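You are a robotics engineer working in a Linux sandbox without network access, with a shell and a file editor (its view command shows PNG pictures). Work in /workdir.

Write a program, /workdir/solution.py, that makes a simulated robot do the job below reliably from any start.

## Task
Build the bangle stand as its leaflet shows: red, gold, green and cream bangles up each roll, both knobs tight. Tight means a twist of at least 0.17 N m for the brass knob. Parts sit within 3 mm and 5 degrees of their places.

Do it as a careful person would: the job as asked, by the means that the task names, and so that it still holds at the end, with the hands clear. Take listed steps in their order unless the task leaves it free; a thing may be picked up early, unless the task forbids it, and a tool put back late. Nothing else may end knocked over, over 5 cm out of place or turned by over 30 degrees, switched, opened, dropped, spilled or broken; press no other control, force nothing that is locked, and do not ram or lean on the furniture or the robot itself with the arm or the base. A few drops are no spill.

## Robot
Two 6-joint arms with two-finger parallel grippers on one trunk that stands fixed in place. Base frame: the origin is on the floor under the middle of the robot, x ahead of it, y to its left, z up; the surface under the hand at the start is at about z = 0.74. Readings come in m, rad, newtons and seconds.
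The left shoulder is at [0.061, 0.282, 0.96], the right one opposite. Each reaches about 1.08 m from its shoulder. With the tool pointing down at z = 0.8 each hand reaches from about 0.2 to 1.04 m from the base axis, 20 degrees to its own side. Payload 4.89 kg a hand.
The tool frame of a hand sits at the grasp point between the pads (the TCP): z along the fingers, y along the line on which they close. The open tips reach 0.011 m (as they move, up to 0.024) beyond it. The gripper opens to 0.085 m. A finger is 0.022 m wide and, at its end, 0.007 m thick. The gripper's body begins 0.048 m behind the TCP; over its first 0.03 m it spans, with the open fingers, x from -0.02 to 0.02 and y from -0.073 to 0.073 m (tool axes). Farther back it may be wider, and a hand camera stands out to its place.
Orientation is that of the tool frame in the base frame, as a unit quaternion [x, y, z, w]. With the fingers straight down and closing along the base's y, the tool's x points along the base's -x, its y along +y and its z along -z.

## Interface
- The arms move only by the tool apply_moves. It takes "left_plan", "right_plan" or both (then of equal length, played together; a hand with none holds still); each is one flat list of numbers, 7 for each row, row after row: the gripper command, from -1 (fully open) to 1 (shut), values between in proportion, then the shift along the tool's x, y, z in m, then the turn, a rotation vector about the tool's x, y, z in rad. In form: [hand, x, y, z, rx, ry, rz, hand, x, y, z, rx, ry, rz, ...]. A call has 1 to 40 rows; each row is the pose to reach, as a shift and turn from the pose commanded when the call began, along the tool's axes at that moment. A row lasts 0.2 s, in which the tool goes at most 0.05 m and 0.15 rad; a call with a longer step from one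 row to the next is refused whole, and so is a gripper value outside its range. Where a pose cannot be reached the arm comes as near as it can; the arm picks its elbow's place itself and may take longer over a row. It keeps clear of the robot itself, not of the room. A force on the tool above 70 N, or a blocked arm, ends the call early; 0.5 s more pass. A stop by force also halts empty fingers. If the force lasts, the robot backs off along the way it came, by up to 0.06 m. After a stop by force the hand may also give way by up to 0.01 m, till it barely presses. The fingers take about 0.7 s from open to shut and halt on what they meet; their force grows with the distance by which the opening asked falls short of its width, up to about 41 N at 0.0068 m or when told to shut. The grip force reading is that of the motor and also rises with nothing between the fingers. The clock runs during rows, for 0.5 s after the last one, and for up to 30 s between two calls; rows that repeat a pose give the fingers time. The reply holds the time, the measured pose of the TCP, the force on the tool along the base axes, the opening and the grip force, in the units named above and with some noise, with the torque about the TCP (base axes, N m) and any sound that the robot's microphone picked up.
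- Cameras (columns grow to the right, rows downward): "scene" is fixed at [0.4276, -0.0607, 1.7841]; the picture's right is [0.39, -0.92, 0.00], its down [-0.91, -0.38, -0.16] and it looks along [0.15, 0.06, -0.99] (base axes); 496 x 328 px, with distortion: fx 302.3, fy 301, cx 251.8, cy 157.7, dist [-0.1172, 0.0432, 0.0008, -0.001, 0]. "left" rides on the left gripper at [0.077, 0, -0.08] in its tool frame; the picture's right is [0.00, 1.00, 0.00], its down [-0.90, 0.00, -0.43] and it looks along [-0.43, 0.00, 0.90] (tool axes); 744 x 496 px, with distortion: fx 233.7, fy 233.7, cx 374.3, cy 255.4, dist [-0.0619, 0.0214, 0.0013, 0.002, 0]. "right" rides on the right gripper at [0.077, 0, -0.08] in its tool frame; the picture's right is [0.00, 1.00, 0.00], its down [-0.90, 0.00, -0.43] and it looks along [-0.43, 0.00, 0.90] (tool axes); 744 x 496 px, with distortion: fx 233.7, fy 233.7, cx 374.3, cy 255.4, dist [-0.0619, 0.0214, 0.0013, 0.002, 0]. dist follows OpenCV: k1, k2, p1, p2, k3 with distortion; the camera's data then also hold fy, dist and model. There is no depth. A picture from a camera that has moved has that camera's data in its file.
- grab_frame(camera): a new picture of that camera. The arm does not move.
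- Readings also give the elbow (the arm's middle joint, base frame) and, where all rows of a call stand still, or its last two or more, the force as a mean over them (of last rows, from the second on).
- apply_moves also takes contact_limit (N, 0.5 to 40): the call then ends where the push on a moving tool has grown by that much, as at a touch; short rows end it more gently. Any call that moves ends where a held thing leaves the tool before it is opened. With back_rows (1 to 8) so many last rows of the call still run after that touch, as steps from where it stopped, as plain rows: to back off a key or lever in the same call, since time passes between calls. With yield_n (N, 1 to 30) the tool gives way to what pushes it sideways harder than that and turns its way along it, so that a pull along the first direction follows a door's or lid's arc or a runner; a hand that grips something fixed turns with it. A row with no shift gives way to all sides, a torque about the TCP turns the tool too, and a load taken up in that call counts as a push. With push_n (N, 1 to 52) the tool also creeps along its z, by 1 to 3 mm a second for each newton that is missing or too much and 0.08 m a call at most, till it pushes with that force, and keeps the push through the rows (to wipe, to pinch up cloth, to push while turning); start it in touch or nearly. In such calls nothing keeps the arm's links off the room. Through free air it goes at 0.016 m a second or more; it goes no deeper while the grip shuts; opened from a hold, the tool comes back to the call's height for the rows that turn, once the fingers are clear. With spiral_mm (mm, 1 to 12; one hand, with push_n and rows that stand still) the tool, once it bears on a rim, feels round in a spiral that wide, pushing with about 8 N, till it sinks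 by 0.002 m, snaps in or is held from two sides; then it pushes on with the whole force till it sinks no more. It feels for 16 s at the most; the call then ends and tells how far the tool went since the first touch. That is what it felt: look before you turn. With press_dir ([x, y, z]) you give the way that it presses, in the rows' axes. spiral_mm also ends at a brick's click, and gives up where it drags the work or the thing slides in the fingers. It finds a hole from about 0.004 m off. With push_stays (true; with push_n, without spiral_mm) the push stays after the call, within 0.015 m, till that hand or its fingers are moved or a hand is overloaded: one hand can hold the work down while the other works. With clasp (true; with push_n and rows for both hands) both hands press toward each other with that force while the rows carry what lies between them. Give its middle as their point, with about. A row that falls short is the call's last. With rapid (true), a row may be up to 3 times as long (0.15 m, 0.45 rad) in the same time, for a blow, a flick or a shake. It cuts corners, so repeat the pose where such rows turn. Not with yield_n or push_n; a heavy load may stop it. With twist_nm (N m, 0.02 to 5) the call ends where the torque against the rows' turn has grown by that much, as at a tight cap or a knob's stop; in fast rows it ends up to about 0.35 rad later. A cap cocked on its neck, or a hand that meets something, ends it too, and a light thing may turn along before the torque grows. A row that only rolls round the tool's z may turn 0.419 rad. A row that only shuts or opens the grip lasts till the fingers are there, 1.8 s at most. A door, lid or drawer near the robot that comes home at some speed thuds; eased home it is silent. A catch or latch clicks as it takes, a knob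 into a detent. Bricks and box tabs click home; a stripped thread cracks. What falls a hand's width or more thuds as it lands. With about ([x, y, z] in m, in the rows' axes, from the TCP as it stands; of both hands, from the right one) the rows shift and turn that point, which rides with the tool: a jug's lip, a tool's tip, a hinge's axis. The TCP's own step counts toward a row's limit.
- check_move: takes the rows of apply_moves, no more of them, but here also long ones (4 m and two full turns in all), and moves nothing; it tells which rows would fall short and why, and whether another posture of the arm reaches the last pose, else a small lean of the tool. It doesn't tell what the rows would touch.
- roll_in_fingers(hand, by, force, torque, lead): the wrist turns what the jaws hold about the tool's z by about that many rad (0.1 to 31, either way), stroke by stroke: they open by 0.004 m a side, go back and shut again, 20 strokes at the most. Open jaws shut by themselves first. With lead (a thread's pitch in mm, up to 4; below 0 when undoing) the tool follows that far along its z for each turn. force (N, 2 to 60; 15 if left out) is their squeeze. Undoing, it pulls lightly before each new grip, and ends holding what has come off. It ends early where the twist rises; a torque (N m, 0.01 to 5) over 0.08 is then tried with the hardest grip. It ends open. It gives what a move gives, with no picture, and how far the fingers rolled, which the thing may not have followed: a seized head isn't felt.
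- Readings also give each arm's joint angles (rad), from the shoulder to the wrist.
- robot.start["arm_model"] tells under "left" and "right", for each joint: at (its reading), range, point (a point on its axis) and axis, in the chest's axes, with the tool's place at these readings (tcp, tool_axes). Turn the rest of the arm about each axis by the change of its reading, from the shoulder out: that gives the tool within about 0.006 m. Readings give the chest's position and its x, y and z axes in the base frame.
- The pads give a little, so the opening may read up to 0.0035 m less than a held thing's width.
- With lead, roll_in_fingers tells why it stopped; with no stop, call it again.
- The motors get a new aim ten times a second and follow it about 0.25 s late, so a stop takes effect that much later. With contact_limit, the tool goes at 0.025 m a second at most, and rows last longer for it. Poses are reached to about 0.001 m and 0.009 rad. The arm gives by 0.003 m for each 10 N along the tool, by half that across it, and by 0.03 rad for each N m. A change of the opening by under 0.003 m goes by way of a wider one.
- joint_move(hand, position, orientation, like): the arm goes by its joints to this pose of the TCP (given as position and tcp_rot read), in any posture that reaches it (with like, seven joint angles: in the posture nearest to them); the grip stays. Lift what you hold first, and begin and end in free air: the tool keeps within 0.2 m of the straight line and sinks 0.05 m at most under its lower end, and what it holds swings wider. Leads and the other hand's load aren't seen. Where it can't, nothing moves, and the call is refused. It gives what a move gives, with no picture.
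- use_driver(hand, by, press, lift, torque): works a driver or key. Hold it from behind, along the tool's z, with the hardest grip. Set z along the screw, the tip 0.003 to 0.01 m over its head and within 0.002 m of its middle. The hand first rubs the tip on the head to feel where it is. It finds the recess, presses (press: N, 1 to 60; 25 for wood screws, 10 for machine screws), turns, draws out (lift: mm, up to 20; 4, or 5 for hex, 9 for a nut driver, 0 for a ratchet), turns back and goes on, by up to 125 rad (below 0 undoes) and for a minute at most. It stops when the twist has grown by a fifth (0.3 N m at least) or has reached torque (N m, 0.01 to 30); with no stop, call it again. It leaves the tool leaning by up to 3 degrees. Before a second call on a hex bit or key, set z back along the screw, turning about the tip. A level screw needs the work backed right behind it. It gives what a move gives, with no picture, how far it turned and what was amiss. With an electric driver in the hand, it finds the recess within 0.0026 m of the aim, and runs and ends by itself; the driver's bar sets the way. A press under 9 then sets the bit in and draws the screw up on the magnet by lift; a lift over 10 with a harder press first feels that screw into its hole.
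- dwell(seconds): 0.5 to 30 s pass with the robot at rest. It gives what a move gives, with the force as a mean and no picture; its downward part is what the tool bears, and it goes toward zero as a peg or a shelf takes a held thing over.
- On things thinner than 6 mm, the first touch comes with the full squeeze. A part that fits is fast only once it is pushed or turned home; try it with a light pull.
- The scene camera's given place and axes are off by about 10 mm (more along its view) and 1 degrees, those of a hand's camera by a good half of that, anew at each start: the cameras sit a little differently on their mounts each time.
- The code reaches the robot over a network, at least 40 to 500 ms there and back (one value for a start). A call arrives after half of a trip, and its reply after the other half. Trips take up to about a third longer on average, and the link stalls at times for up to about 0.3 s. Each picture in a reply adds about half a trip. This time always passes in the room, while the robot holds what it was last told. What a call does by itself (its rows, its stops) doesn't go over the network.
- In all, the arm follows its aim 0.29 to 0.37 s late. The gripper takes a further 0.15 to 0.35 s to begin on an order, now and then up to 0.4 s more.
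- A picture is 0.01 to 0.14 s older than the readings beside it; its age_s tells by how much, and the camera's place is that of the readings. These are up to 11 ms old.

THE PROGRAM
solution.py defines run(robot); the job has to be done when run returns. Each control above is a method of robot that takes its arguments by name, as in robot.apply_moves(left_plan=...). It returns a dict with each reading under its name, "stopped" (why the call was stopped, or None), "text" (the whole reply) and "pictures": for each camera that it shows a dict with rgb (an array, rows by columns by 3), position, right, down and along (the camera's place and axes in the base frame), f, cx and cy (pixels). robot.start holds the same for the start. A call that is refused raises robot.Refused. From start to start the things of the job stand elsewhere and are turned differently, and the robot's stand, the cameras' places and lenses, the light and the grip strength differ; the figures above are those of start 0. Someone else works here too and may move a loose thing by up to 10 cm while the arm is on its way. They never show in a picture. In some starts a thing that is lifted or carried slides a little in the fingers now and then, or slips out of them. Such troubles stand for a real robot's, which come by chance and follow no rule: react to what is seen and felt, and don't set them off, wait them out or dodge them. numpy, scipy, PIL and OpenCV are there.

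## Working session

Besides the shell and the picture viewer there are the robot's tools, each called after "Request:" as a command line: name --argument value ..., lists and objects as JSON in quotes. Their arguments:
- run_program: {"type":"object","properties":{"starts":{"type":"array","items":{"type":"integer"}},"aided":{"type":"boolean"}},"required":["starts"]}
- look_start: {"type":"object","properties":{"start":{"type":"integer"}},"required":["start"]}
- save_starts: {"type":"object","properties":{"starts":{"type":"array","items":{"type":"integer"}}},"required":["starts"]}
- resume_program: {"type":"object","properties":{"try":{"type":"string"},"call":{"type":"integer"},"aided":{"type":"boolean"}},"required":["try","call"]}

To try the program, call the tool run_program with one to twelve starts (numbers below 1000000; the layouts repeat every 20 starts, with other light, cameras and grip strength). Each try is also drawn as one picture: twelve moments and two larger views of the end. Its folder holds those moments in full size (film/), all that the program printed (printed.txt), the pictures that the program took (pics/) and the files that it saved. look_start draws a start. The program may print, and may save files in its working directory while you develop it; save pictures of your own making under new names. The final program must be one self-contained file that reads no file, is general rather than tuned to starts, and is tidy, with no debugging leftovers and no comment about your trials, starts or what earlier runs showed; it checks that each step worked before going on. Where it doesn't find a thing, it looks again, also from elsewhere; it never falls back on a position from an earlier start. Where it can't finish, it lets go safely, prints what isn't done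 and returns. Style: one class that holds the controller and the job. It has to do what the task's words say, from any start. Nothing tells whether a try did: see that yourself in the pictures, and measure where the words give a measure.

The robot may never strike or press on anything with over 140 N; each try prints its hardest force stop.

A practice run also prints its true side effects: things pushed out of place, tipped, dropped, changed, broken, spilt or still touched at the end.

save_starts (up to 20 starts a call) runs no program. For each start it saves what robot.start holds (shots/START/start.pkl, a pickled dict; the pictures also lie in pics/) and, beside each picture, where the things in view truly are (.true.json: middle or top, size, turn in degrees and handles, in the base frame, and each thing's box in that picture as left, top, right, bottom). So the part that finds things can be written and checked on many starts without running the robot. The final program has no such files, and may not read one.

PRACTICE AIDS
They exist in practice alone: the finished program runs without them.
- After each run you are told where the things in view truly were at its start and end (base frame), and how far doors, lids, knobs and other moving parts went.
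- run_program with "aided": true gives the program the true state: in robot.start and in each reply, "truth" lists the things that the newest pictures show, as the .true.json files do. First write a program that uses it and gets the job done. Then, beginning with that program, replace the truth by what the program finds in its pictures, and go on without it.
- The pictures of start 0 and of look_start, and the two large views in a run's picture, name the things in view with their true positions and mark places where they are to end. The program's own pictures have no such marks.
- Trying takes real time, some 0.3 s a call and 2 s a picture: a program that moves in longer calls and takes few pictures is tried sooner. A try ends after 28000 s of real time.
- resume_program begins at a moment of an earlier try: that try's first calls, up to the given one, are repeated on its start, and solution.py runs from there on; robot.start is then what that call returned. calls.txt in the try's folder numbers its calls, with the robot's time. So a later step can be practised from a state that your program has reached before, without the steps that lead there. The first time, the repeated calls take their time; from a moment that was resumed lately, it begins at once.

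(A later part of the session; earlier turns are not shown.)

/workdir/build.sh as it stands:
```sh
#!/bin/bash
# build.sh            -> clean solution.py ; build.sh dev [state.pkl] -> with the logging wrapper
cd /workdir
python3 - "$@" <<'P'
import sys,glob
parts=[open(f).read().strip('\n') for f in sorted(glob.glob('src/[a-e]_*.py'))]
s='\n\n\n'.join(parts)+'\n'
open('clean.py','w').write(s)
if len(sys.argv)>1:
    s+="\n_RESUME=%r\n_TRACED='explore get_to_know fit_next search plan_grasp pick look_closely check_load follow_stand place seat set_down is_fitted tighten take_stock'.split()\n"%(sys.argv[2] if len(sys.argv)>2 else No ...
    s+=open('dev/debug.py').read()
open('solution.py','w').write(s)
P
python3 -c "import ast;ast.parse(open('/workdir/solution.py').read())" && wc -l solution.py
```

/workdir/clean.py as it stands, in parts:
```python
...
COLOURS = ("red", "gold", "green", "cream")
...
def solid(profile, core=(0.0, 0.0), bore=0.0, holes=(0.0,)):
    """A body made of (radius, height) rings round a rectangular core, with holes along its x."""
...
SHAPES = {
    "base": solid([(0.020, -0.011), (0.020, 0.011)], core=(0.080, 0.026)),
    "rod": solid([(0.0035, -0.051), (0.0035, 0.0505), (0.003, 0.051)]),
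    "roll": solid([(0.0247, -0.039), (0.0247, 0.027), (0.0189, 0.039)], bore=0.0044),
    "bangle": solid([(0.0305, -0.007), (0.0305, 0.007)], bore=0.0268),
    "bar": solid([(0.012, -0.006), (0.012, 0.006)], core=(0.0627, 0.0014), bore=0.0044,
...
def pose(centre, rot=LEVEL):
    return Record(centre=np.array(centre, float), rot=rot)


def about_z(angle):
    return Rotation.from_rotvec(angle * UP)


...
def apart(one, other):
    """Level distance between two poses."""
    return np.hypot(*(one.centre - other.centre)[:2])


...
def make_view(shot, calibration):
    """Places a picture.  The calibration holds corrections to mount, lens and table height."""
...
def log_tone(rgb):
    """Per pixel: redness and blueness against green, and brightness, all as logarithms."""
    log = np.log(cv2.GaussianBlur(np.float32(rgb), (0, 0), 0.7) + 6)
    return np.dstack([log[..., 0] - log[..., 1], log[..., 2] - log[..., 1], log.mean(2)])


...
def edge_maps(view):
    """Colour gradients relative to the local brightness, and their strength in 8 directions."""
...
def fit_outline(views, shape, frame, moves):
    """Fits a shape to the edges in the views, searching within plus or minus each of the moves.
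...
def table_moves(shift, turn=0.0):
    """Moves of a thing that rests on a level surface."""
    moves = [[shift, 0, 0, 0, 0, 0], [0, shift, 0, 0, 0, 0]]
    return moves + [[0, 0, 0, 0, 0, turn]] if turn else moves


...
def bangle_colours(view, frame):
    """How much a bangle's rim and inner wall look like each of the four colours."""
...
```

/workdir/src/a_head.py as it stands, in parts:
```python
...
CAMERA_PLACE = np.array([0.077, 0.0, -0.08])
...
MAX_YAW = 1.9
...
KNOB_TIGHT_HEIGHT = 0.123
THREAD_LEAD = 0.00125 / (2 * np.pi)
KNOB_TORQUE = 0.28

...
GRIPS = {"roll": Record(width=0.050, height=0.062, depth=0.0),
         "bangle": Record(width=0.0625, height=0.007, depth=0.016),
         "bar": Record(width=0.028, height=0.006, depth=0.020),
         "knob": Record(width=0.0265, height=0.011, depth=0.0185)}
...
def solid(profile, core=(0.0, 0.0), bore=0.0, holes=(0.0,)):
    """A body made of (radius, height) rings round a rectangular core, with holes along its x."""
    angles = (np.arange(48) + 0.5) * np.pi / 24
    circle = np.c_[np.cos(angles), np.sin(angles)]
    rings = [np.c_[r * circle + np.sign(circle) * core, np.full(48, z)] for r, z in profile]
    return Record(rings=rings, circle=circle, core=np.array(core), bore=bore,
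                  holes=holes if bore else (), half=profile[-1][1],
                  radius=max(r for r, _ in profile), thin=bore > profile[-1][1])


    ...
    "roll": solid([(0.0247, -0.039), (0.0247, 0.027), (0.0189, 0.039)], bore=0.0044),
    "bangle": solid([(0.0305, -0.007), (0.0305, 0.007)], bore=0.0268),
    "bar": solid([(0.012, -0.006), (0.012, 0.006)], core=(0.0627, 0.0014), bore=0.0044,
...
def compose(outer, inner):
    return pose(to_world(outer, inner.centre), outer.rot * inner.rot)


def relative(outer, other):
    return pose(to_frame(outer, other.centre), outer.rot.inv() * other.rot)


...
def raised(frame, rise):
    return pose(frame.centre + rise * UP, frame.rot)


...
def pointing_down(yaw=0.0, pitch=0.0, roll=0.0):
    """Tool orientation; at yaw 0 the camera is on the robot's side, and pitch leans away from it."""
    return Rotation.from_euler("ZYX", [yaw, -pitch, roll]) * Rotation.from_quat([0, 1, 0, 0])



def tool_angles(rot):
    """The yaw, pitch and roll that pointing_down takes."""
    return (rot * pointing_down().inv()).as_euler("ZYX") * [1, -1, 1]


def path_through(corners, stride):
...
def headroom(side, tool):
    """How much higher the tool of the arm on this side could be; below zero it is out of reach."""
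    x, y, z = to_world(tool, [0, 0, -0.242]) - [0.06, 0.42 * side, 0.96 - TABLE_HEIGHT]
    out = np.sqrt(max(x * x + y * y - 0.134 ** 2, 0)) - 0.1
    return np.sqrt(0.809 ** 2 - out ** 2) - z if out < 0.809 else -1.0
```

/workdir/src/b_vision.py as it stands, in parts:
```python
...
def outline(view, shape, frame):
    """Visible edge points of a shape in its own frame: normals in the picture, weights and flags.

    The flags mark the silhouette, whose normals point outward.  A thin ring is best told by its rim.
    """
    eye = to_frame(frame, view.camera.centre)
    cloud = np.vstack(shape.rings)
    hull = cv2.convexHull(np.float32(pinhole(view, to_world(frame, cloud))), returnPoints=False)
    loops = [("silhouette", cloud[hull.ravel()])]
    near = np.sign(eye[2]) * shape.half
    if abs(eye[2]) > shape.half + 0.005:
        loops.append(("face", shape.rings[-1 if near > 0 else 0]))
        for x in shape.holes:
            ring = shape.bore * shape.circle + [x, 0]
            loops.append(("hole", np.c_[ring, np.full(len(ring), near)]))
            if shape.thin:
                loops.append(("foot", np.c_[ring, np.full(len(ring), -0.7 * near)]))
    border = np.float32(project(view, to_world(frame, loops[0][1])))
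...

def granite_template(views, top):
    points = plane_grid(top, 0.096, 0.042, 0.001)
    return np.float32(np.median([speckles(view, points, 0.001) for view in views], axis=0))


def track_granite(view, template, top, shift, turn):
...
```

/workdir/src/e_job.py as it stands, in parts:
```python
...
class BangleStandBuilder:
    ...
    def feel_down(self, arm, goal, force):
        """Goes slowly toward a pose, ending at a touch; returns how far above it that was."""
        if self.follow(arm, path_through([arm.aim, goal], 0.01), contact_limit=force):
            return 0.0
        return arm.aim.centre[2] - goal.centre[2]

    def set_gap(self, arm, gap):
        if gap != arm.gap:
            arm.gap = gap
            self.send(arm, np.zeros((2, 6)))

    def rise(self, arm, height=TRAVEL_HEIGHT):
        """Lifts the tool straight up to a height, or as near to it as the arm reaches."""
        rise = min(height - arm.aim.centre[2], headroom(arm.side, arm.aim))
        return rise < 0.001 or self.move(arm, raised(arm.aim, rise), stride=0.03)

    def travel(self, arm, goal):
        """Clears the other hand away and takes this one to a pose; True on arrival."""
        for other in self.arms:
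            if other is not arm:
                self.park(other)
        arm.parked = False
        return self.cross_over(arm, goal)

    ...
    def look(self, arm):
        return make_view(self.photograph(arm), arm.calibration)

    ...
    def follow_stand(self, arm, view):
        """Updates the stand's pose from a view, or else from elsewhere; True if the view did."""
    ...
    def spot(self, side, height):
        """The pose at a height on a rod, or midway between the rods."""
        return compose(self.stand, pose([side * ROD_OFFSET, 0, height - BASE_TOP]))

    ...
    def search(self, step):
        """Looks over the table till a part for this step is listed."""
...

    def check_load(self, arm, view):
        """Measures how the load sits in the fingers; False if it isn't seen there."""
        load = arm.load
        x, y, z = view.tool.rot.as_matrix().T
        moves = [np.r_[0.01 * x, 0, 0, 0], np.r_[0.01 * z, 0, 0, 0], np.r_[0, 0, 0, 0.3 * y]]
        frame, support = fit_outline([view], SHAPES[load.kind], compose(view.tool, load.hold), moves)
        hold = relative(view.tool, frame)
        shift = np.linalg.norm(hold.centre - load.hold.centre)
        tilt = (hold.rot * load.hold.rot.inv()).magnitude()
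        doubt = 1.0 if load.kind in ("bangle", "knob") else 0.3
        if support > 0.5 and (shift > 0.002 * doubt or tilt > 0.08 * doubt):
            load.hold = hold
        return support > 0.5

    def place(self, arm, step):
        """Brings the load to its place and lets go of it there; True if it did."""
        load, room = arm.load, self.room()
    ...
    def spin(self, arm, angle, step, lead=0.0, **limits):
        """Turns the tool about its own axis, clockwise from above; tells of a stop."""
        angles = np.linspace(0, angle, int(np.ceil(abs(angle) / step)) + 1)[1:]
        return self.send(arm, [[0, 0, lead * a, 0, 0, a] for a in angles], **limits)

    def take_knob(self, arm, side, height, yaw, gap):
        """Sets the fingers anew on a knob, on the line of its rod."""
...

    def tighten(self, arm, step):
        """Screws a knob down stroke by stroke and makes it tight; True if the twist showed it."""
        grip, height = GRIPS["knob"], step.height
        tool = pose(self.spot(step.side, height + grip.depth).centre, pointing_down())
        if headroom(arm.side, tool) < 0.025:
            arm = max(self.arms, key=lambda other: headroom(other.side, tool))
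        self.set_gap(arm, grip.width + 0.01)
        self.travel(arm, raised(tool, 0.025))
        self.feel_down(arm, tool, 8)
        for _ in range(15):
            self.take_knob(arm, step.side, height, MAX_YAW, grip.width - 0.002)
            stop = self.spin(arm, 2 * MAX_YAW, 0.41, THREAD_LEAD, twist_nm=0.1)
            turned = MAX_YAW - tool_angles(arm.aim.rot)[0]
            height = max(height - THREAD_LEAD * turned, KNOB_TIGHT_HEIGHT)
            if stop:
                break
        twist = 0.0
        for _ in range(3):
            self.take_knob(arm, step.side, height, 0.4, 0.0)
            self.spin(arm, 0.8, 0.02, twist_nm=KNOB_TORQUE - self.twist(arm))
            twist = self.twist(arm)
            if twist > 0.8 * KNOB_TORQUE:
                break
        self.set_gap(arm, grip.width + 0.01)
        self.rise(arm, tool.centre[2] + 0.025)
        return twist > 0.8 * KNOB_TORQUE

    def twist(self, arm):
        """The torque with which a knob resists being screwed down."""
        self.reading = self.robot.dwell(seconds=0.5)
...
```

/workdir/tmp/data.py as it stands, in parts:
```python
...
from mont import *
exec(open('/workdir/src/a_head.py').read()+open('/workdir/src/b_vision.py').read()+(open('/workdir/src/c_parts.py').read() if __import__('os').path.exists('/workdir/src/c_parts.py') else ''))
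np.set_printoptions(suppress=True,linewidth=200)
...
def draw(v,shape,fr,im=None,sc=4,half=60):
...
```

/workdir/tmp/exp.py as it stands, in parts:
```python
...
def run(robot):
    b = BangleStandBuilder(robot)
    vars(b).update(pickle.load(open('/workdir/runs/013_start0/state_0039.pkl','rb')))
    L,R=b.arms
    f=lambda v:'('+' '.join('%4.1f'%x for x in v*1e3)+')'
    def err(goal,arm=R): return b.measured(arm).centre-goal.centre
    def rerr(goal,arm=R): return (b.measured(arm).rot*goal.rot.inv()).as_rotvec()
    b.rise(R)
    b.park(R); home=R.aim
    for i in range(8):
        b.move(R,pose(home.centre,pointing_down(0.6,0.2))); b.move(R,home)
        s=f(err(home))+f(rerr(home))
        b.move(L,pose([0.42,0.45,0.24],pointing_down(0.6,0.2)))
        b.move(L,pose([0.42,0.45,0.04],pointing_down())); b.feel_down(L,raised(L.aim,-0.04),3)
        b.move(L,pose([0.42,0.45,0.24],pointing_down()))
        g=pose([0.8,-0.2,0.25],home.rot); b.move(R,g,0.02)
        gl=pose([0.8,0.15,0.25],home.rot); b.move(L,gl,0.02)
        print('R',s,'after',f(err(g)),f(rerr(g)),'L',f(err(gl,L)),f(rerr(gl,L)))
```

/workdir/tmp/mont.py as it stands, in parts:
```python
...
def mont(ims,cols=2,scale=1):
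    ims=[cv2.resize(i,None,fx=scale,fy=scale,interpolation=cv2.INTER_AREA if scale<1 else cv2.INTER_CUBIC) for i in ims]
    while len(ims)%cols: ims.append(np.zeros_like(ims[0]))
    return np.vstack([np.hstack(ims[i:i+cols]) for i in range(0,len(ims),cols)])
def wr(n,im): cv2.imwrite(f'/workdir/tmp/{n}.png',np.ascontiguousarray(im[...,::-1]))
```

```bash
cd /workdir && cat > tmp/ld.py <<'P'
import sys,pickle,glob; sys.path.insert(0,'/workdir/tmp')
from mont import *
exec(open('/workdir/clean.py').read())
exec('def draw'+open('/workdir/tmp/data.py').read().split('def draw')[1])
np.set_printoptions(suppress=True,linewidth=200)
def load(d): return pickle.load(open(f'/workdir/runs/{d}/shots.pkl','rb'))
def view_of(s):
    rgb=cv2.imdecode(s['rgb'],1)
    return make_view(Record(rgb=rgb,tone=log_tone(rgb)-s['table'],gap=s['gap'],tool=s['tool'],lens=s['lens']),s['cal'])
def true_near(s,p,name):
    ts=[t for t in s['truth'] or [] if t['name']==name]
    if not ts: return None
    t=min(ts,key=lambda t:np.linalg.norm(np.array(t['centre'])-[0,0,.74]-p))
    return pose(np.array(t['centre'])-[0,0,.74],about_z(np.radians(t['yaw'])))
NAME=dict(roll='flocked roll',bangle='bangle',bar='carrying bar',knob='brass knob')
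P
cat > tmp/t11.py <<'P'
from ld import *
rows=[];ims=[]
for d in ['021_start0','021_start1','021_start2','021_start8']:
    S=load(d)
    for i,s in enumerate(S):
        if not s['tag'].startswith(('look_closely','pick')): continue
        v=view_of(s); t=true_near(s,np.r_[v.tool.centre[:2],0.007],'bangle')
        if t is None or apart(t,v.tool)>0.006: continue
        fr,sup=fit_outline([v],SHAPES['bangle'],t,table_moves(0.005))
        c=bangle_colours(v,fr).argmax(); e=v.tool.rot.inv().apply(fr.centre-t.centre)*1e3
        k=0 if s['tag'].startswith('pick') else 1 if s['gap']>0.07 else 2
        rows.append((c,k,*e[:2],sup))
        if k==2 and len(ims)<8 and d!='021_start0': ims.append(draw(v,SHAPES['bangle'],fr,sc=2,half=95))
R=np.array(rows)
for c in range(4):
    print(COLOURS[c],*['| n%d x %.2f±%.2f y %.2f±%.2f'%(len(r),r[:,2].mean(),r[:,2].std(),r[:,3].mean(),r[:,3].std()) for r in [R[(R[:,0]==c)&(R[:,1]==k)] for k in range(3)]])
wr('a',mont(ims,4))
P
cd tmp && cat mont.py && python3 t11.py; sed -n '/#240 /,/#252 /p' ../runs/021_start1/dbg.txt | cut -c1-260
```

```text
import sys,pickle,cv2,numpy as np
def mont(ims,cols=2,scale=1):
    ims=[cv2.resize(i,None,fx=scale,fy=scale,interpolation=cv2.INTER_AREA if scale<1 else cv2.INTER_CUBIC) for i in ims]
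    while len(ims)%cols: ims.append(np.zeros_like(ims[0]))
    return np.vstack([np.hstack(ims[i:i+cols]) for i in range(0,len(ims),cols)])
def wr(n,im): cv2.imwrite(f'/workdir/tmp/{n}.png',np.ascontiguousarray(im[...,::-1]))
red | n8 x 0.14±0.18 y 0.22±0.34 | n8 x 0.94±0.34 y 0.01±0.32 | n8 x 1.30±0.70 y -0.02±0.33
gold | n8 x 0.42±0.39 y 0.04±0.24 | n8 x 0.69±0.23 y -0.00±0.14 | n8 x 0.70±0.45 y -0.06±0.30
green | n8 x 0.28±0.31 y -0.28±0.18 | n8 x 0.83±0.38 y -0.23±0.30 | n8 x 0.91±0.55 y 0.08±0.38
cream | n8 x 0.48±0.19 y 0.09±0.20 | n8 x 0.86±0.28 y 0.05±0.16 | n8 x 0.81±0.28 y 0.15±0.24
    #240 t=532.9 apply r n=3  p=[458.9, -20.0, 216.1] F=[0.3, 0.2, 0.9] T=[0.03, -0.02, -0.01] gap=0.0418 0.1  
    #241 picture 69
    > take_stock view [0.459, -0.021, 0.006] 0.16
    < take_stock = [{kind=bar pose=P(458.7 -20.9 6.0|141.7 0.0 0.0) score=0.9618 colours=[0.0, 0.0, 0.0, 0.0]}]
    #242 t=541.0 apply r n=16 {'contact_limit': 8} p=[458.6, -21.5, 56.7] F=[0.4, 0.5, -0.3] T=[0.02, -0.01, 0.02] gap=0.0418 0.1  
    #243 t=542.4 apply r n=2  p=[458.6, -21.5, 56.7] F=[0.0, 0.1, -0.2] T=[0.01, -0.02, -0.04] gap=0.0418 0.1  
    > look_closely right {kind=bar pose=P(458.7 -20.9 6.0|141.7 0.0 0.0) score=0.9618 colours=[0.0, 0.0, 0.0, 0.0]}
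      #244 picture 70
      . fit [P(461.8 -17.8 6.0|141.4 0.0 0.0), 0.1202]
    < look_closely = None
    #245 t=545.5 apply r n=8  p=[459.0, -20.8, 215.0] F=[0.6, -0.4, 1.0] T=[0.02, 0.03, -0.05] gap=0.0418 0.1  
  < pick = None
< fit_next = False
> fit_next
  > search {kind=bar colour=None height=0.106 side=0}
  < search = None
  > pick {kind=bar pose=P(458.7 -20.9 6.0|141.7 0.0 0.0) score=0.9618 colours=[0.0, 0.0, 0.0, 0.0]} {kind=bar colour=None height=0.106 side=0}
    > plan_grasp {kind=bar pose=P(458.7 -20.9 6.0|141.7 0.0 0.0) score=0.9618 colours=[0.0, 0.0, 0.0, 0.0]} {kind=bar colour=None height=0.106 side=0} [left, right]
    < plan_grasp = [right, -0.6685, 0]
    #246 t=547.0 apply r n=2  p=[459.0, -20.7, 214.9] F=[0.4, -0.3, -0.2] T=[0.01, -0.03, 0.02] gap=0.0418 0.0  
    #247 picture 71
    > take_stock view [0.459, -0.021, 0.006] 0.16
    < take_stock = [{kind=bar pose=P(408.9 1.6 6.0|142.5 0.0 0.0) score=0.9757 colours=[0.0, 0.0, 0.0, 0.0]}]
  < pick = None
< fit_next = False
> fit_next
  > search {kind=bar colour=None height=0.106 side=0}
  < search = None
  > pick {kind=bar pose=P(408.9 1.6 6.0|142.5 0.0 0.0) score=0.9757 colours=[0.0, 0.0, 0.0, 0.0]} {kind=bar colour=None height=0.106 side=0}
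    > plan_grasp {kind=bar pose=P(408.9 1.6 6.0|142.5 0.0 0.0) score=0.9757 colours=[0.0, 0.0, 0.0, 0.0]} {kind=bar colour=None height=0.106 side=0} [left, right]
    < plan_grasp = [right, -0.6538, 0]
    #248 t=549.5 apply r n=4  p=[409.0, 1.5, 213.8] F=[0.0, 0.7, -0.7] T=[0.03, 0.01, 0.01] gap=0.0418 0.1  
    #249 picture 72
    > take_stock view [0.409, 0.002, 0.006] 0.16
    < take_stock = [{kind=bar pose=P(409.7 2.2 6.0|142.3 0.0 0.0) score=0.9757 colours=[0.0, 0.0, 0.0, 0.0]}]
    #250 t=557.7 apply r n=16 {'contact_limit': 8} p=[409.7, 2.1, 56.5] F=[-0.7, 0.8, -0.4] T=[0.06, 0.0, -0.02] gap=0.0418 0.1  
    #251 t=559.1 apply r n=2  p=[409.5, 2.1, 56.4] F=[1.2, 0.4, 0.6] T=[-0.03, 0.03, -0.01] gap=0.0418 0.1  
    > look_closely right {kind=bar pose=P(409.7 2.2 6.0|142.3 0.0 0.0) score=0.9757 colours=[0.0, 0.0, 0.0, 0.0]}
      #252 picture 73
```

View /workdir/tmp/a.png

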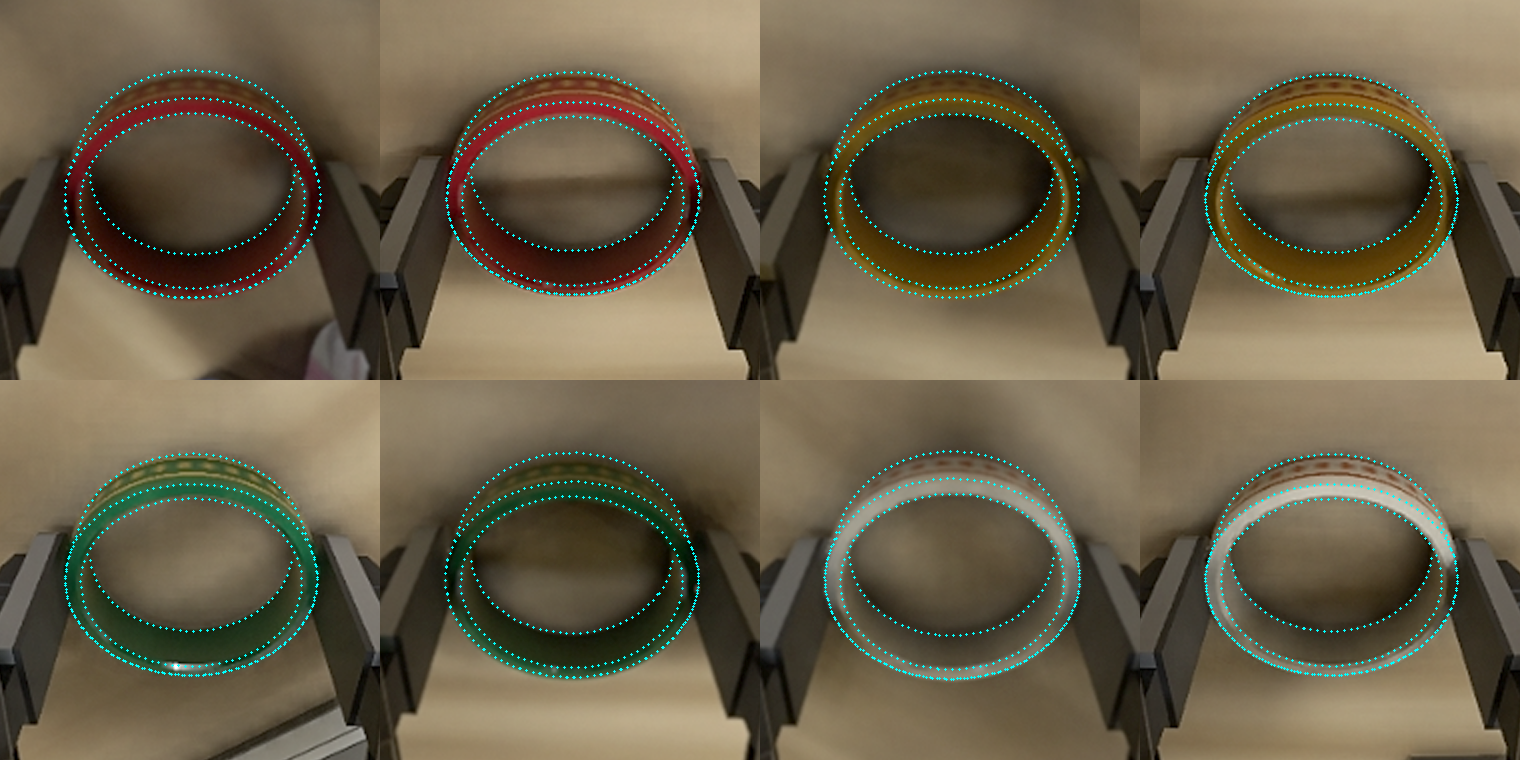

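```bash
cd /workdir/tmp && cat > t12.py <<'P'
from ld import *
D=[]
for d in ['021_start0','021_start1','021_start2','021_start8','013_start0','013_start8']:
    S=load(d)
    for i,s in enumerate(S[:75 if d!='013_start0' else 55]):
        if not s['tag'].startswith(('look_closely',)): continue
        v=view_of(s); t=true_near(s,np.r_[v.tool.centre[:2],0.007],'bangle')
        if t is None or apart(t,v.tool)>0.006: continue
        e=edge_maps(v); v.tone=None
        v2=view_of(s); c=bangle_colours(v2,t).argmax()
        v.rgb=np.zeros((496,744,0)); D.append((v,t,c,int(s['gap']<0.07)))
        if len(D)>=80: break
print(len(D))
def ev(z1,z2,r2,b):
    sh=solid([(0.0305,-z1),(r2,z2)],bore=b); R=[]
    for v,t,c,k in D:
        fr,sup=fit_outline([v],sh,t,table_moves(0.003)); R.append((c,k,*(v.tool.rot.inv().apply(fr.centre-t.centre)*1e3)[:2],sup))
    R=np.array(R)
    print(z1,z2,r2,b,'rms %.2f max %.2f sup %.2f'%(np.sqrt((R[:,2]**2).mean()),np.abs(R[:,2]).max(),R[:,4].mean()),'by colour',[R[R[:,0]==c,2].mean().round(2) for c in range(4)],'by height',[R[R[:,1]==c,2].mean().round(2) for c in range(2)],'y %.2f'%R[:,3].std(),flush=True)
for a in [(.007,.007,.0305,.0268),(.007,.0058,.0305,.0268),(.006,.0058,.0305,.0268),(.005,.0058,.0305,.0268),(.007,.005,.0305,.0268),(.007,.0058,.0305,.0265),(.007,.0058,.031,.0265),(.007,.0058,.031,.027),(.008,.0058,.0305,.0268),(.007,.0058,.030,.0268)]: ev(*a)
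P
sed -i 's/if len(D)>=80: break/if len(D)>=70: break/' t12.py; timeout 550 python3 t12.py 2>&1 | sed 's/np.float64//g'
```

```text
71
0.007 0.007 0.0305 0.0268 rms 0.98 max 2.04 sup 0.84 by colour [(1.05), (0.65), (0.87), (0.84)] by height [(0.84), (0.88)] y 0.34
0.007 0.0058 0.0305 0.0268 rms 0.53 max 1.42 sup 0.74 by colour [(0.32), (-0.23), (0.07), (0.17)] by height [(0.26), (-0.08)] y 0.32
0.006 0.0058 0.0305 0.0268 rms 0.56 max 1.41 sup 0.73 by colour [(0.45), (-0.23), (0.09), (0.22)] by height [(0.28), (0.0)] y 0.32
0.005 0.0058 0.0305 0.0268 rms 0.59 max 1.47 sup 0.72 by colour [(0.54), (-0.22), (0.2), (0.26)] by height [(0.29), (0.13)] y 0.33
0.007 0.005 0.0305 0.0268 rms 0.67 max 1.60 sup 0.62 by colour [(0.06), (-0.63), (-0.32), (-0.04)] by height [(-0.05), (-0.4)] y 0.45
0.007 0.0058 0.0305 0.0265 rms 0.74 max 1.74 sup 0.68 by colour [(0.45), (-0.23), (0.16), (0.56)] by height [(0.43), (0.04)] y 0.35
0.007 0.0058 0.031 0.0265 rms 0.68 max 1.48 sup 0.77 by colour [(0.39), (0.66), (0.18), (0.46)] by height [(0.35), (0.5)] y 0.34
0.007 0.0058 0.031 0.027 rms 0.46 max 1.35 sup 0.82 by colour [(0.29), (0.16), (0.15), (-0.03)] by height [(0.19), (0.11)] y 0.32
0.008 0.0058 0.0305 0.0268 rms 0.52 max 1.44 sup 0.74 by colour [(0.28), (-0.24), (0.1), (0.21)] by height [(0.24), (-0.06)] y 0.33
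0.007 0.0058 0.03 0.0268 rms 0.53 max 1.37 sup 0.59 by colour [(0.47), (0.2), (0.29), (0.47)] by height [(0.4), (0.32)] y 0.38
```

```bash
cd /workdir/tmp && sed -i '$d' t12.py && cat >> t12.py <<'P'
for a in [(.007,.0056,.031,.027),(.007,.0056,.031,.0273),(.007,.0058,.031,.0273),(.007,.0053,.031,.0273),(.007,.0053,.0313,.0273),(.007,.0056,.0313,.027),(.007,.006,.031,.0276),(.0056,.0056,.031,.0272),(.007,.005,.0313,.027)]: ev(*a)
P
timeout 550 python3 t12.py 2>&1 | sed 's/np.float64//g'
```

```text
71
0.007 0.0056 0.031 0.027 rms 0.45 max 1.14 sup 0.81 by colour [(0.21), (-0.08), (-0.02), (-0.19)] by height [(0.07), (-0.08)] y 0.32
0.007 0.0056 0.031 0.0273 rms 0.45 max 1.08 sup 0.81 by colour [(0.13), (-0.29), (-0.09), (-0.28)] by height [(0.01), (-0.25)] y 0.32
0.007 0.0058 0.031 0.0273 rms 0.44 max 1.27 sup 0.81 by colour [(0.23), (-0.08), (0.05), (-0.16)] by height [(0.13), (-0.09)] y 0.33
0.007 0.0053 0.031 0.0273 rms 0.62 max 1.72 sup 0.80 by colour [(-0.17), (-0.58), (-0.28), (-0.46)] by height [(-0.2), (-0.54)] y 0.33
0.007 0.0053 0.0313 0.0273 rms 0.46 max 1.48 sup 0.81 by colour [(-0.07), (-0.2), (-0.22), (-0.38)] by height [(-0.1), (-0.31)] y 0.35
0.007 0.0056 0.0313 0.027 rms 0.39 max 1.16 sup 0.83 by colour [(0.21), (0.2), (0.04), (-0.05)] by height [(0.14), (0.07)] y 0.34
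0.007 0.006 0.031 0.0276 rms 0.51 max 1.23 sup 0.74 by colour [(0.16), (-0.09), (-0.05), (-0.21)] by height [(0.17), (-0.24)] y 0.36
0.0056 0.0056 0.031 0.0272 rms 0.48 max 1.45 sup 0.80 by colour [(0.21), (-0.12), (-0.08), (-0.21)] by height [(0.02), (-0.1)] y 0.32
0.007 0.005 0.0313 0.027 rms 0.54 max 1.81 sup 0.79 by colour [(-0.17), (-0.25), (-0.35), (-0.58)] by height [(-0.25), (-0.4)] y 0.36
```

```bash
cd /workdir && cat > tmp/ed.py <<'P'
class Ed:
    def __init__(s,f): s.f='/workdir/src/'+f; s.s=open(s.f).read()
    def rep(s,a,b,n=1):
        assert s.s.count(a)>=1 and (n==0 or s.s.count(a)==n),(s.s.count(a),a); s.s=s.s.replace(a,b); return s
    def method(s,name,new):
        import re
        m=re.search(r'^( *)(@staticmethod\n *)?def '+name+r'\(',s.s,re.M); ind=m.group(1)
        body=s.s.index('\n',m.end())
        e=re.compile(r'\n+(?= {0,%d}[^ \n])'%len(ind)).search(s.s,body)
        end=e.start() if e else len(s.s)
        s.s=s.s[:m.start()]+new.strip('\n')+s.s[end:]; return s
    def save(s): open(s.f,'w').write(s.s)
P
cd tmp && python3 - <<'P'
from ed import Ed
a=Ed('a_head.py')
a.rep('''holes=holes if bore else (), half=profile[-1][1],''','''holes=holes if bore else (), half=-profile[0][1], rim=profile[-1][1],''')
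a.rep('''solid([(0.0305, -0.007), (0.0305, 0.007)], bore=0.0268)''','''solid([(0.0305, -0.007), (0.0313, 0.0055)], bore=0.027)''')
a.rep('KNOB_TORQUE = 0.28','KNOB_TORQUE = 0.26').rep('\n\n\n\ndef tool_angles','\n\n\ndef tool_angles').save()
b=Ed('b_vision.py'); b.rep('near = np.sign(eye[2]) * shape.half','near = np.sign(eye[2]) * shape.rim').rep('\n\n\n\ndef granite_template','\n\n\ndef granite_template').save()
e=Ed('e_job.py')
e.method('check_load','''
    def check_load(self, arm, view):
        """Measures whether the load has slid in the fingers; False if it isn't seen there."""
        load = arm.load
        x, y, z = view.tool.rot.as_matrix().T
        moves = [np.r_[0.01 * x, 0, 0, 0], np.r_[0.01 * z, 0, 0, 0], np.r_[0, 0, 0, 0.3 * y]]
        frame, support = fit_outline([view], SHAPES[load.kind], compose(view.tool, load.hold), moves)
        hold = relative(view.tool, frame)
        sight = (hold.centre - CAMERA_PLACE) / np.linalg.norm(hold.centre - CAMERA_PLACE)
        shift = hold.centre - load.hold.centre
        slid = (np.linalg.norm(np.cross(shift, sight)) > 0.0009 or abs(shift @ sight) > 0.004
                or (hold.rot * load.hold.rot.inv()).magnitude() > 0.07)
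        if support > 0.5 and slid:
            load.hold = hold
        return support > 0.5
''')
e.method('tighten','''
    def tighten(self, arm, step):
        """Screws a knob down stroke by stroke and makes it tight; True if the twist showed it."""
        grip, height = GRIPS["knob"], step.height
        tool = pose(self.spot(step.side, height + grip.depth).centre, pointing_down())
        if headroom(arm.side, tool) < 0.025:
            arm = max(self.arms, key=lambda other: headroom(other.side, tool))
        self.set_gap(arm, grip.width + 0.01)
        self.travel(arm, raised(tool, 0.025))
        self.feel_down(arm, tool, 8)
        for _ in range(15):
            self.take_knob(arm, step.side, height, MAX_YAW, grip.width - 0.003)
            resisted = self.spin(arm, 2 * MAX_YAW, 0.41, THREAD_LEAD, twist_nm=0.1)
            turned = MAX_YAW - tool_angles(arm.aim.rot)[0]
            height = max(height - THREAD_LEAD * turned, KNOB_TIGHT_HEIGHT)
            if resisted and height < KNOB_TIGHT_HEIGHT + 0.0015:
                break
        for yaw in (0.4, 0.55, 0.25, 0.4):
            self.take_knob(arm, step.side, height, yaw, 0.0)
            tight = self.draw_up(arm)
            if tight:
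                break
        self.set_gap(arm, grip.width + 0.01)
        self.rise(arm, tool.centre[2] + 0.025)
        view = self.look(arm)
        self.follow_stand(arm, view)
        fit_outline([view], SHAPES["knob"], self.spot(step.side, 0.126), [[0, 0, 0.008, 0, 0, 0]])
        return tight
''')
e.method('twist','''
    def draw_up(self, arm):
        """Turns a firmly held knob on in small steps; True once it resists with enough torque."""
        torques = [0.0]
        for _ in range(20):
            self.spin(arm, 0.04, 0.02)
            torques.append(self.reading[f"{arm.name}_ft_torque"][2])
            if min(torques[-2:]) > KNOB_TORQUE:
                return True
        return False
''').save()
P
cd .. && ./build.sh dev && grep -n "def draw_up" -B6 -A14 src/e_job.py | tail -12
```

```text
1369 solution.py
520-        for _ in range(20):
521-            self.spin(arm, 0.04, 0.02)
522-            torques.append(self.reading[f"{arm.name}_ft_torque"][2])
523-            if min(torques[-2:]) > KNOB_TORQUE:
524-                return True
525-        return False
526-
527-    # ----------------------------------------------------------------------------------- the job
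528-
529-    def fit_next(self):
530-        """One attempt at the next part in the leaflet's order; True if it is then in place."""
531-        first = self.to_do[0]
```

Request:
run_program --starts '[3,4,5,6,7,9]' --aided true

```text
start 3: the program ran to its end; ended at 840 s after 428 calls; force stops 0; side effects: none; picture: runs/022_start3/film.png
truly, at the start (base frame, m): granite base middle [0.639, 0.024, 0.802], turned -101.0 degrees; bangle middle [0.598, 0.262, 0.747], turned -16.0 degrees; bangle middle [0.59, -0.144, 0.747], turned 86.0 degrees; bangle middle [0.653, -0.354, 0.747], turned 168.0 degrees; bangle middle [0.771, -0.081, 0.747], turned 94.0 degrees; bangle middle [0.44, 0.056, 0.747], turned -141.0 degrees; bangle middle [0.678, -0.265, 0.747], turned 168.0 degrees; bangle middle [0.554, -0.289, 0.747], turned -180.0 degrees; bangle middle [0.416, 0.206, 0.747], turned -76.0 degrees; flocked roll middle [0.762, 0.087, 0.779], turned -158.0 degrees; flocked roll middle [0.805, -0.266, 0.779], turned 164.0 degrees; carrying bar middle [0.462, -0.113, 0.746], turned 33.0 degrees; brass knob middle [0.759, 0.202, 0.751], turned -70.0 degrees; brass knob middle [0.791, -0.161, 0.751], turned 68.0 degrees; clamp screw middle [0.62, -0.455, 0.754], turned 90.0 degrees; clamp screw middle [0.62, -0.485, 0.754], turned 90.0 degrees
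truly, at the end (base frame, m): granite base middle [0.64, 0.024, 0.802], turned -102.0 degrees; bangle middle [0.649, 0.076, 0.769], turned -17.0 degrees; bangle middle [0.628, -0.028, 0.769], turned 74.0 degrees; bangle middle [0.65, 0.077, 0.783], turned 167.0 degrees; bangle middle [0.629, -0.027, 0.783], turned 77.0 degrees; bangle middle [0.653, 0.075, 0.797], turned -114.0 degrees; bangle middle [0.628, -0.024, 0.797], turned -152.0 degrees; bangle middle [0.629, -0.027, 0.811], turned 179.0 degrees; bangle middle [0.651, 0.076, 0.811], turned -77.0 degrees; flocked roll middle [0.651, 0.075, 0.801], turned -132.0 degrees; flocked roll middle [0.629, -0.026, 0.801], turned 163.0 degrees; carrying bar middle [0.64, 0.025, 0.846], turned 78.0 degrees; brass knob middle [0.65, 0.075, 0.863], turned -11.0 degrees; brass knob middle [0.629, -0.027, 0.863], turned -65.0 degrees; leg clamp middle [0.57, -0.455, 0.744], turned 0.0 degrees; leg clamp middle [0.57, -0.507, 0.744], turned 0.0 degrees
cpu 34 clock 840.1 left 0

start 4: the program ran to its end; ended at 875 s after 448 calls; force stops 0; side effects: none; picture: runs/022_start4/film.png
truly, at the start (base frame, m): granite base middle [0.585, 0.005, 0.802], turned -91.0 degrees; bangle middle [0.381, 0.041, 0.747], turned -13.0 degrees; bangle middle [0.372, -0.089, 0.747], turned -25.0 degrees; bangle middle [0.699, -0.294, 0.747], turned 74.0 degrees; bangle middle [0.578, 0.174, 0.747], turned 165.0 degrees; bangle middle [0.472, 0.179, 0.747], turned -171.0 degrees; bangle middle [0.557, -0.173, 0.747], turned 111.0 degrees; bangle middle [0.439, -0.248, 0.747], turned 154.0 degrees; bangle middle [0.701, 0.132, 0.747], turned 20.0 degrees; flocked roll middle [0.694, 0.027, 0.779], turned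 -54.0 degrees; flocked roll middle [0.685, -0.136, 0.779], turned -98.0 degrees; carrying bar middle [0.5, 0.01, 0.746], turned -88.0 degrees; brass knob middle [0.481, 0.278, 0.751], turned -126.0 degrees; brass knob middle [0.453, -0.323, 0.751], turned 138.0 degrees; clamp screw middle [0.57, -0.455, 0.754], turned 90.0 degrees; clamp screw middle [0.57, -0.485, 0.754], turned 90.0 degrees
truly, at the end (base frame, m): granite base middle [0.584, 0.005, 0.802], turned -91.0 degrees; bangle middle [0.584, 0.057, 0.769], turned -13.0 degrees; bangle middle [0.583, -0.048, 0.769], turned -27.0 degrees; bangle middle [0.582, -0.047, 0.783], turned 77.0 degrees; bangle middle [0.584, 0.057, 0.783], turned -168.0 degrees; bangle middle [0.583, 0.057, 0.797], turned 161.0 degrees; bangle middle [0.582, -0.047, 0.797], turned 110.0 degrees; bangle middle [0.582, -0.047, 0.811], turned 154.0 degrees; bangle middle [0.585, 0.057, 0.811], turned 34.0 degrees; flocked roll middle [0.585, 0.056, 0.801], turned -68.0 degrees; flocked roll middle [0.583, -0.048, 0.801], turned -98.0 degrees; carrying bar middle [0.583, 0.005, 0.846], turned 89.0 degrees; brass knob middle [0.584, 0.057, 0.863], turned 74.0 degrees; brass knob middle [0.583, -0.047, 0.863], turned 19.0 degrees; leg clamp middle [0.52, -0.455, 0.744], turned 0.0 degrees; duster middle [0.533, 0.434, 0.746], its own corners [[0.451, 0.349, 0.744], [0.611, 0.355, 0.741], [0.599, 0.513, 0.743], [0.445, 0.508, 0.741]], 80% lying open
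cpu 37 clock 874.6 left 0

start 5: the program ran to its end; ended at 846 s after 450 calls; force stops 0; side effects: none; picture: runs/022_start5/film.png
truly, at the start (base frame, m): granite base middle [0.699, 0.055, 0.802], turned -91.0 degrees; bangle middle [0.877, 0.325, 0.747], turned -46.0 degrees; bangle middle [0.787, -0.134, 0.747], turned -47.0 degrees; bangle middle [0.524, -0.06, 0.747], turned 46.0 degrees; bangle middle [0.527, 0.177, 0.747], turned -143.0 degrees; bangle middle [0.685, 0.226, 0.747], turned 176.0 degrees; bangle middle [0.742, -0.23, 0.747], turned 11.0 degrees; bangle middle [0.554, -0.16, 0.747], turned 165.0 degrees; bangle middle [0.7, 0.334, 0.747], turned -165.0 degrees; flocked roll middle [0.607, 0.341, 0.779], turned 129.0 degrees; flocked roll middle [0.806, 0.107, 0.779], turned -61.0 degrees; carrying bar middle [0.494, 0.071, 0.746], turned 171.0 degrees; brass knob middle [0.761, 0.25, 0.751], turned -112.0 degrees; brass knob middle [0.786, -0.045, 0.751], turned 154.0 degrees; duster middle [0.632, 0.484, 0.746], its own corners [[0.551, 0.4, 0.744], [0.711, 0.405, 0.741], [0.699, 0.563, 0.743], [0.544, 0.558, 0.741]], 80% lying open; rag tray middle [0.8, 0.48, 0.757], turned -90.0 degrees
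truly, at the end (base frame, m): granite base middle [0.7, 0.056, 0.802], turned -91.0 degrees; bangle middle [0.7, 0.108, 0.769], turned 58.0 degrees; bangle middle [0.698, 0.005, 0.769], turned -48.0 degrees; bangle middle [0.699, 0.005, 0.783], turned 48.0 degrees; bangle middle [0.7, 0.108, 0.783], turned -143.0 degrees; bangle middle [0.699, 0.107, 0.797], turned 177.0 degrees; bangle middle [0.698, 0.005, 0.797], turned 79.0 degrees; bangle middle [0.699, 0.004, 0.811], turned 165.0 degrees; bangle middle [0.702, 0.108, 0.811], turned -151.0 degrees; flocked roll middle [0.701, 0.108, 0.801], turned 75.0 degrees; flocked roll middle [0.699, 0.004, 0.801], turned -88.0 degrees; carrying bar middle [0.7, 0.056, 0.846], turned -91.0 degrees; brass knob middle [0.701, 0.108, 0.863], turned -51.0 degrees; brass knob middle [0.699, 0.004, 0.863], turned 109.0 degrees; desk board middle [0.46, -0.565, 0.755], turned -90.0 degrees; leg clamp middle [0.62, -0.457, 0.744], turned 0.0 degrees
cpu 36 clock 846.4 left 0

start 6: the program ran to its end; ended at 929 s after 441 calls; force stops 0; side effects: none; picture: runs/022_start6/film.png
truly, at the start (base frame, m): granite base middle [0.737, 0.065, 0.802], turned -92.0 degrees; bangle middle [0.574, 0.24, 0.747], turned -147.0 degrees; bangle middle [0.653, -0.204, 0.747], turned 75.0 degrees; bangle middle [0.876, -0.223, 0.747], turned -24.0 degrees; bangle middle [0.638, 0.344, 0.747], turned 93.0 degrees; bangle middle [0.668, 0.216, 0.747], turned 177.0 degrees; bangle middle [0.548, -0.057, 0.747], turned 4.0 degrees; bangle middle [0.593, 0.121, 0.747], turned 122.0 degrees; bangle middle [0.846, 0.262, 0.747], turned 19.0 degrees; flocked roll middle [0.88, 0.075, 0.779], turned -20.0 degrees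; flocked roll middle [0.745, -0.141, 0.779], turned -33.0 degrees; carrying bar middle [0.577, 0.011, 0.746], turned 1.0 degrees; brass knob middle [0.836, 0.159, 0.751], turned 51.0 degrees; brass knob middle [0.831, 0.008, 0.751], turned 96.0 degrees; leg clamp middle [0.67, -0.405, 0.744], turned 0.0 degrees; clamp screw middle [0.72, -0.405, 0.754], turned 90.0 degrees
truly, at the end (base frame, m): granite base middle [0.737, 0.065, 0.802], turned -93.0 degrees; bangle middle [0.74, 0.117, 0.769], turned -149.0 degrees; bangle middle [0.734, 0.013, 0.769], turned 77.0 degrees; bangle middle [0.735, 0.013, 0.783], turned -26.0 degrees; bangle middle [0.74, 0.117, 0.783], turned 38.0 degrees; bangle middle [0.739, 0.117, 0.797], turned 178.0 degrees; bangle middle [0.735, 0.014, 0.797], turned 72.0 degrees; bangle middle [0.738, 0.116, 0.811], turned 122.0 degrees; bangle middle [0.734, 0.014, 0.811], turned 19.0 degrees; flocked roll middle [0.739, 0.116, 0.801], turned -20.0 degrees; flocked roll middle [0.735, 0.014, 0.801], turned -33.0 degrees; carrying bar middle [0.737, 0.065, 0.846], turned 87.0 degrees; brass knob middle [0.739, 0.117, 0.863], turned 150.0 degrees; brass knob middle [0.735, 0.013, 0.863], turned 114.0 degrees; desk board middle [0.51, -0.565, 0.755], turned -90.0 degrees; leg clamp middle [0.67, -0.457, 0.744], turned 0.0 degrees
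cpu 35 clock 928.9 left 0

start 7: the program ran to its end; ended at 973 s after 442 calls; force stops 0; side effects: none; picture: runs/022_start7/film.png
truly, at the start (base frame, m): granite base middle [0.562, -0.114, 0.802], turned -102.0 degrees; bangle middle [0.38, -0.045, 0.747], turned -66.0 degrees; bangle middle [0.717, -0.455, 0.747], turned 54.0 degrees; bangle middle [0.709, -0.332, 0.747], turned -62.0 degrees; bangle middle [0.606, 0.099, 0.747], turned 178.0 degrees; bangle middle [0.432, -0.15, 0.747], turned 178.0 degrees; bangle middle [0.376, -0.254, 0.747], turned 54.0 degrees; bangle middle [0.495, -0.287, 0.747], turned 177.0 degrees; bangle middle [0.574, 0.181, 0.747], turned -87.0 degrees; flocked roll middle [0.701, -0.074, 0.779], turned -6.0 degrees; flocked roll middle [0.684, -0.219, 0.779], turned 49.0 degrees; carrying bar middle [0.427, 0.101, 0.746], turned -114.0 degrees; brass knob middle [0.534, 0.057, 0.751], turned 69.0 degrees; brass knob middle [0.579, -0.407, 0.751], turned 160.0 degrees; duster middle [0.533, 0.334, 0.746], its own corners [[0.451, 0.249, 0.744], [0.611, 0.255, 0.741], [0.599, 0.413, 0.743], [0.445, 0.408, 0.741]], 80% lying open; clamp screw middle [0.57, -0.555, 0.754], turned 90.0 degrees
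truly, at the end (base frame, m): granite base middle [0.562, -0.114, 0.802], turned -103.0 degrees; bangle middle [0.573, -0.063, 0.769], turned -66.0 degrees; bangle middle [0.55, -0.165, 0.769], turned 95.0 degrees; bangle middle [0.551, -0.165, 0.783], turned -62.0 degrees; bangle middle [0.572, -0.062, 0.783], turned 154.0 degrees; bangle middle [0.573, -0.062, 0.797], turned 111.0 degrees; bangle middle [0.55, -0.164, 0.797], turned 66.0 degrees; bangle middle [0.552, -0.165, 0.811], turned 178.0 degrees; bangle middle [0.573, -0.063, 0.811], turned -155.0 degrees; flocked roll middle [0.573, -0.063, 0.801], turned -6.0 degrees; flocked roll middle [0.551, -0.164, 0.801], turned 49.0 degrees; carrying bar middle [0.561, -0.114, 0.846], turned -103.0 degrees; brass knob middle [0.573, -0.063, 0.863], turned -60.0 degrees; brass knob middle [0.55, -0.165, 0.863], turned -139.0 degrees; sleeved shaft middle [0.5, 0.519, 0.746], turned -88.0 degrees; socket handle middle [0.555, 0.502, 0.751], turned 87.0 degrees
cpu 36 clock 972.7 left 0

start 9: the program ran to its end; ended at 793 s after 422 calls; force stops 0; side effects: none; picture: runs/022_start9/film.png
truly, at the start (base frame, m): granite base middle [0.613, 0.059, 0.802], turned -90.0 degrees; bangle middle [0.456, 0.32, 0.747], turned -99.0 degrees; bangle middle [0.593, -0.137, 0.747], turned 112.0 degrees; bangle middle [0.456, -0.294, 0.747], turned 68.0 degrees; bangle middle [0.381, -0.093, 0.747], turned 42.0 degrees; bangle middle [0.556, 0.239, 0.747], turned 116.0 degrees; bangle middle [0.41, 0.09, 0.747], turned 129.0 degrees; bangle middle [0.562, -0.258, 0.747], turned 69.0 degrees; bangle middle [0.705, 0.255, 0.747], turned -7.0 degrees; flocked roll middle [0.803, 0.327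, 0.779], turned -95.0 degrees; flocked roll middle [0.7, -0.263, 0.779], turned -148.0 degrees; carrying bar middle [0.72, 0.029, 0.746], turned 112.0 degrees; brass knob middle [0.527, 0.164, 0.751], turned 6.0 degrees; brass knob middle [0.473, -0.038, 0.751], turned -170.0 degrees; rag tray middle [0.7, 0.48, 0.757], turned -90.0 degrees; duster middle [0.533, 0.484, 0.746], its own corners [[0.451, 0.399, 0.744], [0.611, 0.405, 0.741], [0.599, 0.563, 0.743], [0.445, 0.558, 0.741]], 80% lying open
truly, at the end (base frame, m): granite base middle [0.612, 0.059, 0.802], turned -91.0 degrees; bangle middle [0.612, 0.112, 0.769], turned -102.0 degrees; bangle middle [0.61, 0.008, 0.769], turned 110.0 degrees; bangle middle [0.61, 0.008, 0.783], turned 68.0 degrees; bangle middle [0.612, 0.111, 0.783], turned 43.0 degrees; bangle middle [0.612, 0.111, 0.797], turned 143.0 degrees; bangle middle [0.611, 0.006, 0.797], turned 169.0 degrees; bangle middle [0.609, 0.008, 0.811], turned 68.0 degrees; bangle middle [0.612, 0.111, 0.811], turned -8.0 degrees; flocked roll middle [0.613, 0.111, 0.801], turned -164.0 degrees; flocked roll middle [0.61, 0.008, 0.801], turned -149.0 degrees; carrying bar middle [0.612, 0.059, 0.846], turned -92.0 degrees; brass knob middle [0.613, 0.111, 0.863], turned -99.0 degrees; brass knob middle [0.611, 0.007, 0.863], turned -108.0 degrees; leg clamp middle [0.52, -0.457, 0.744], turned 0.0 degrees; leg clamp middle [0.52, -0.405, 0.744], turned 0.0 degrees
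cpu 34 clock 792.8 left 0
```

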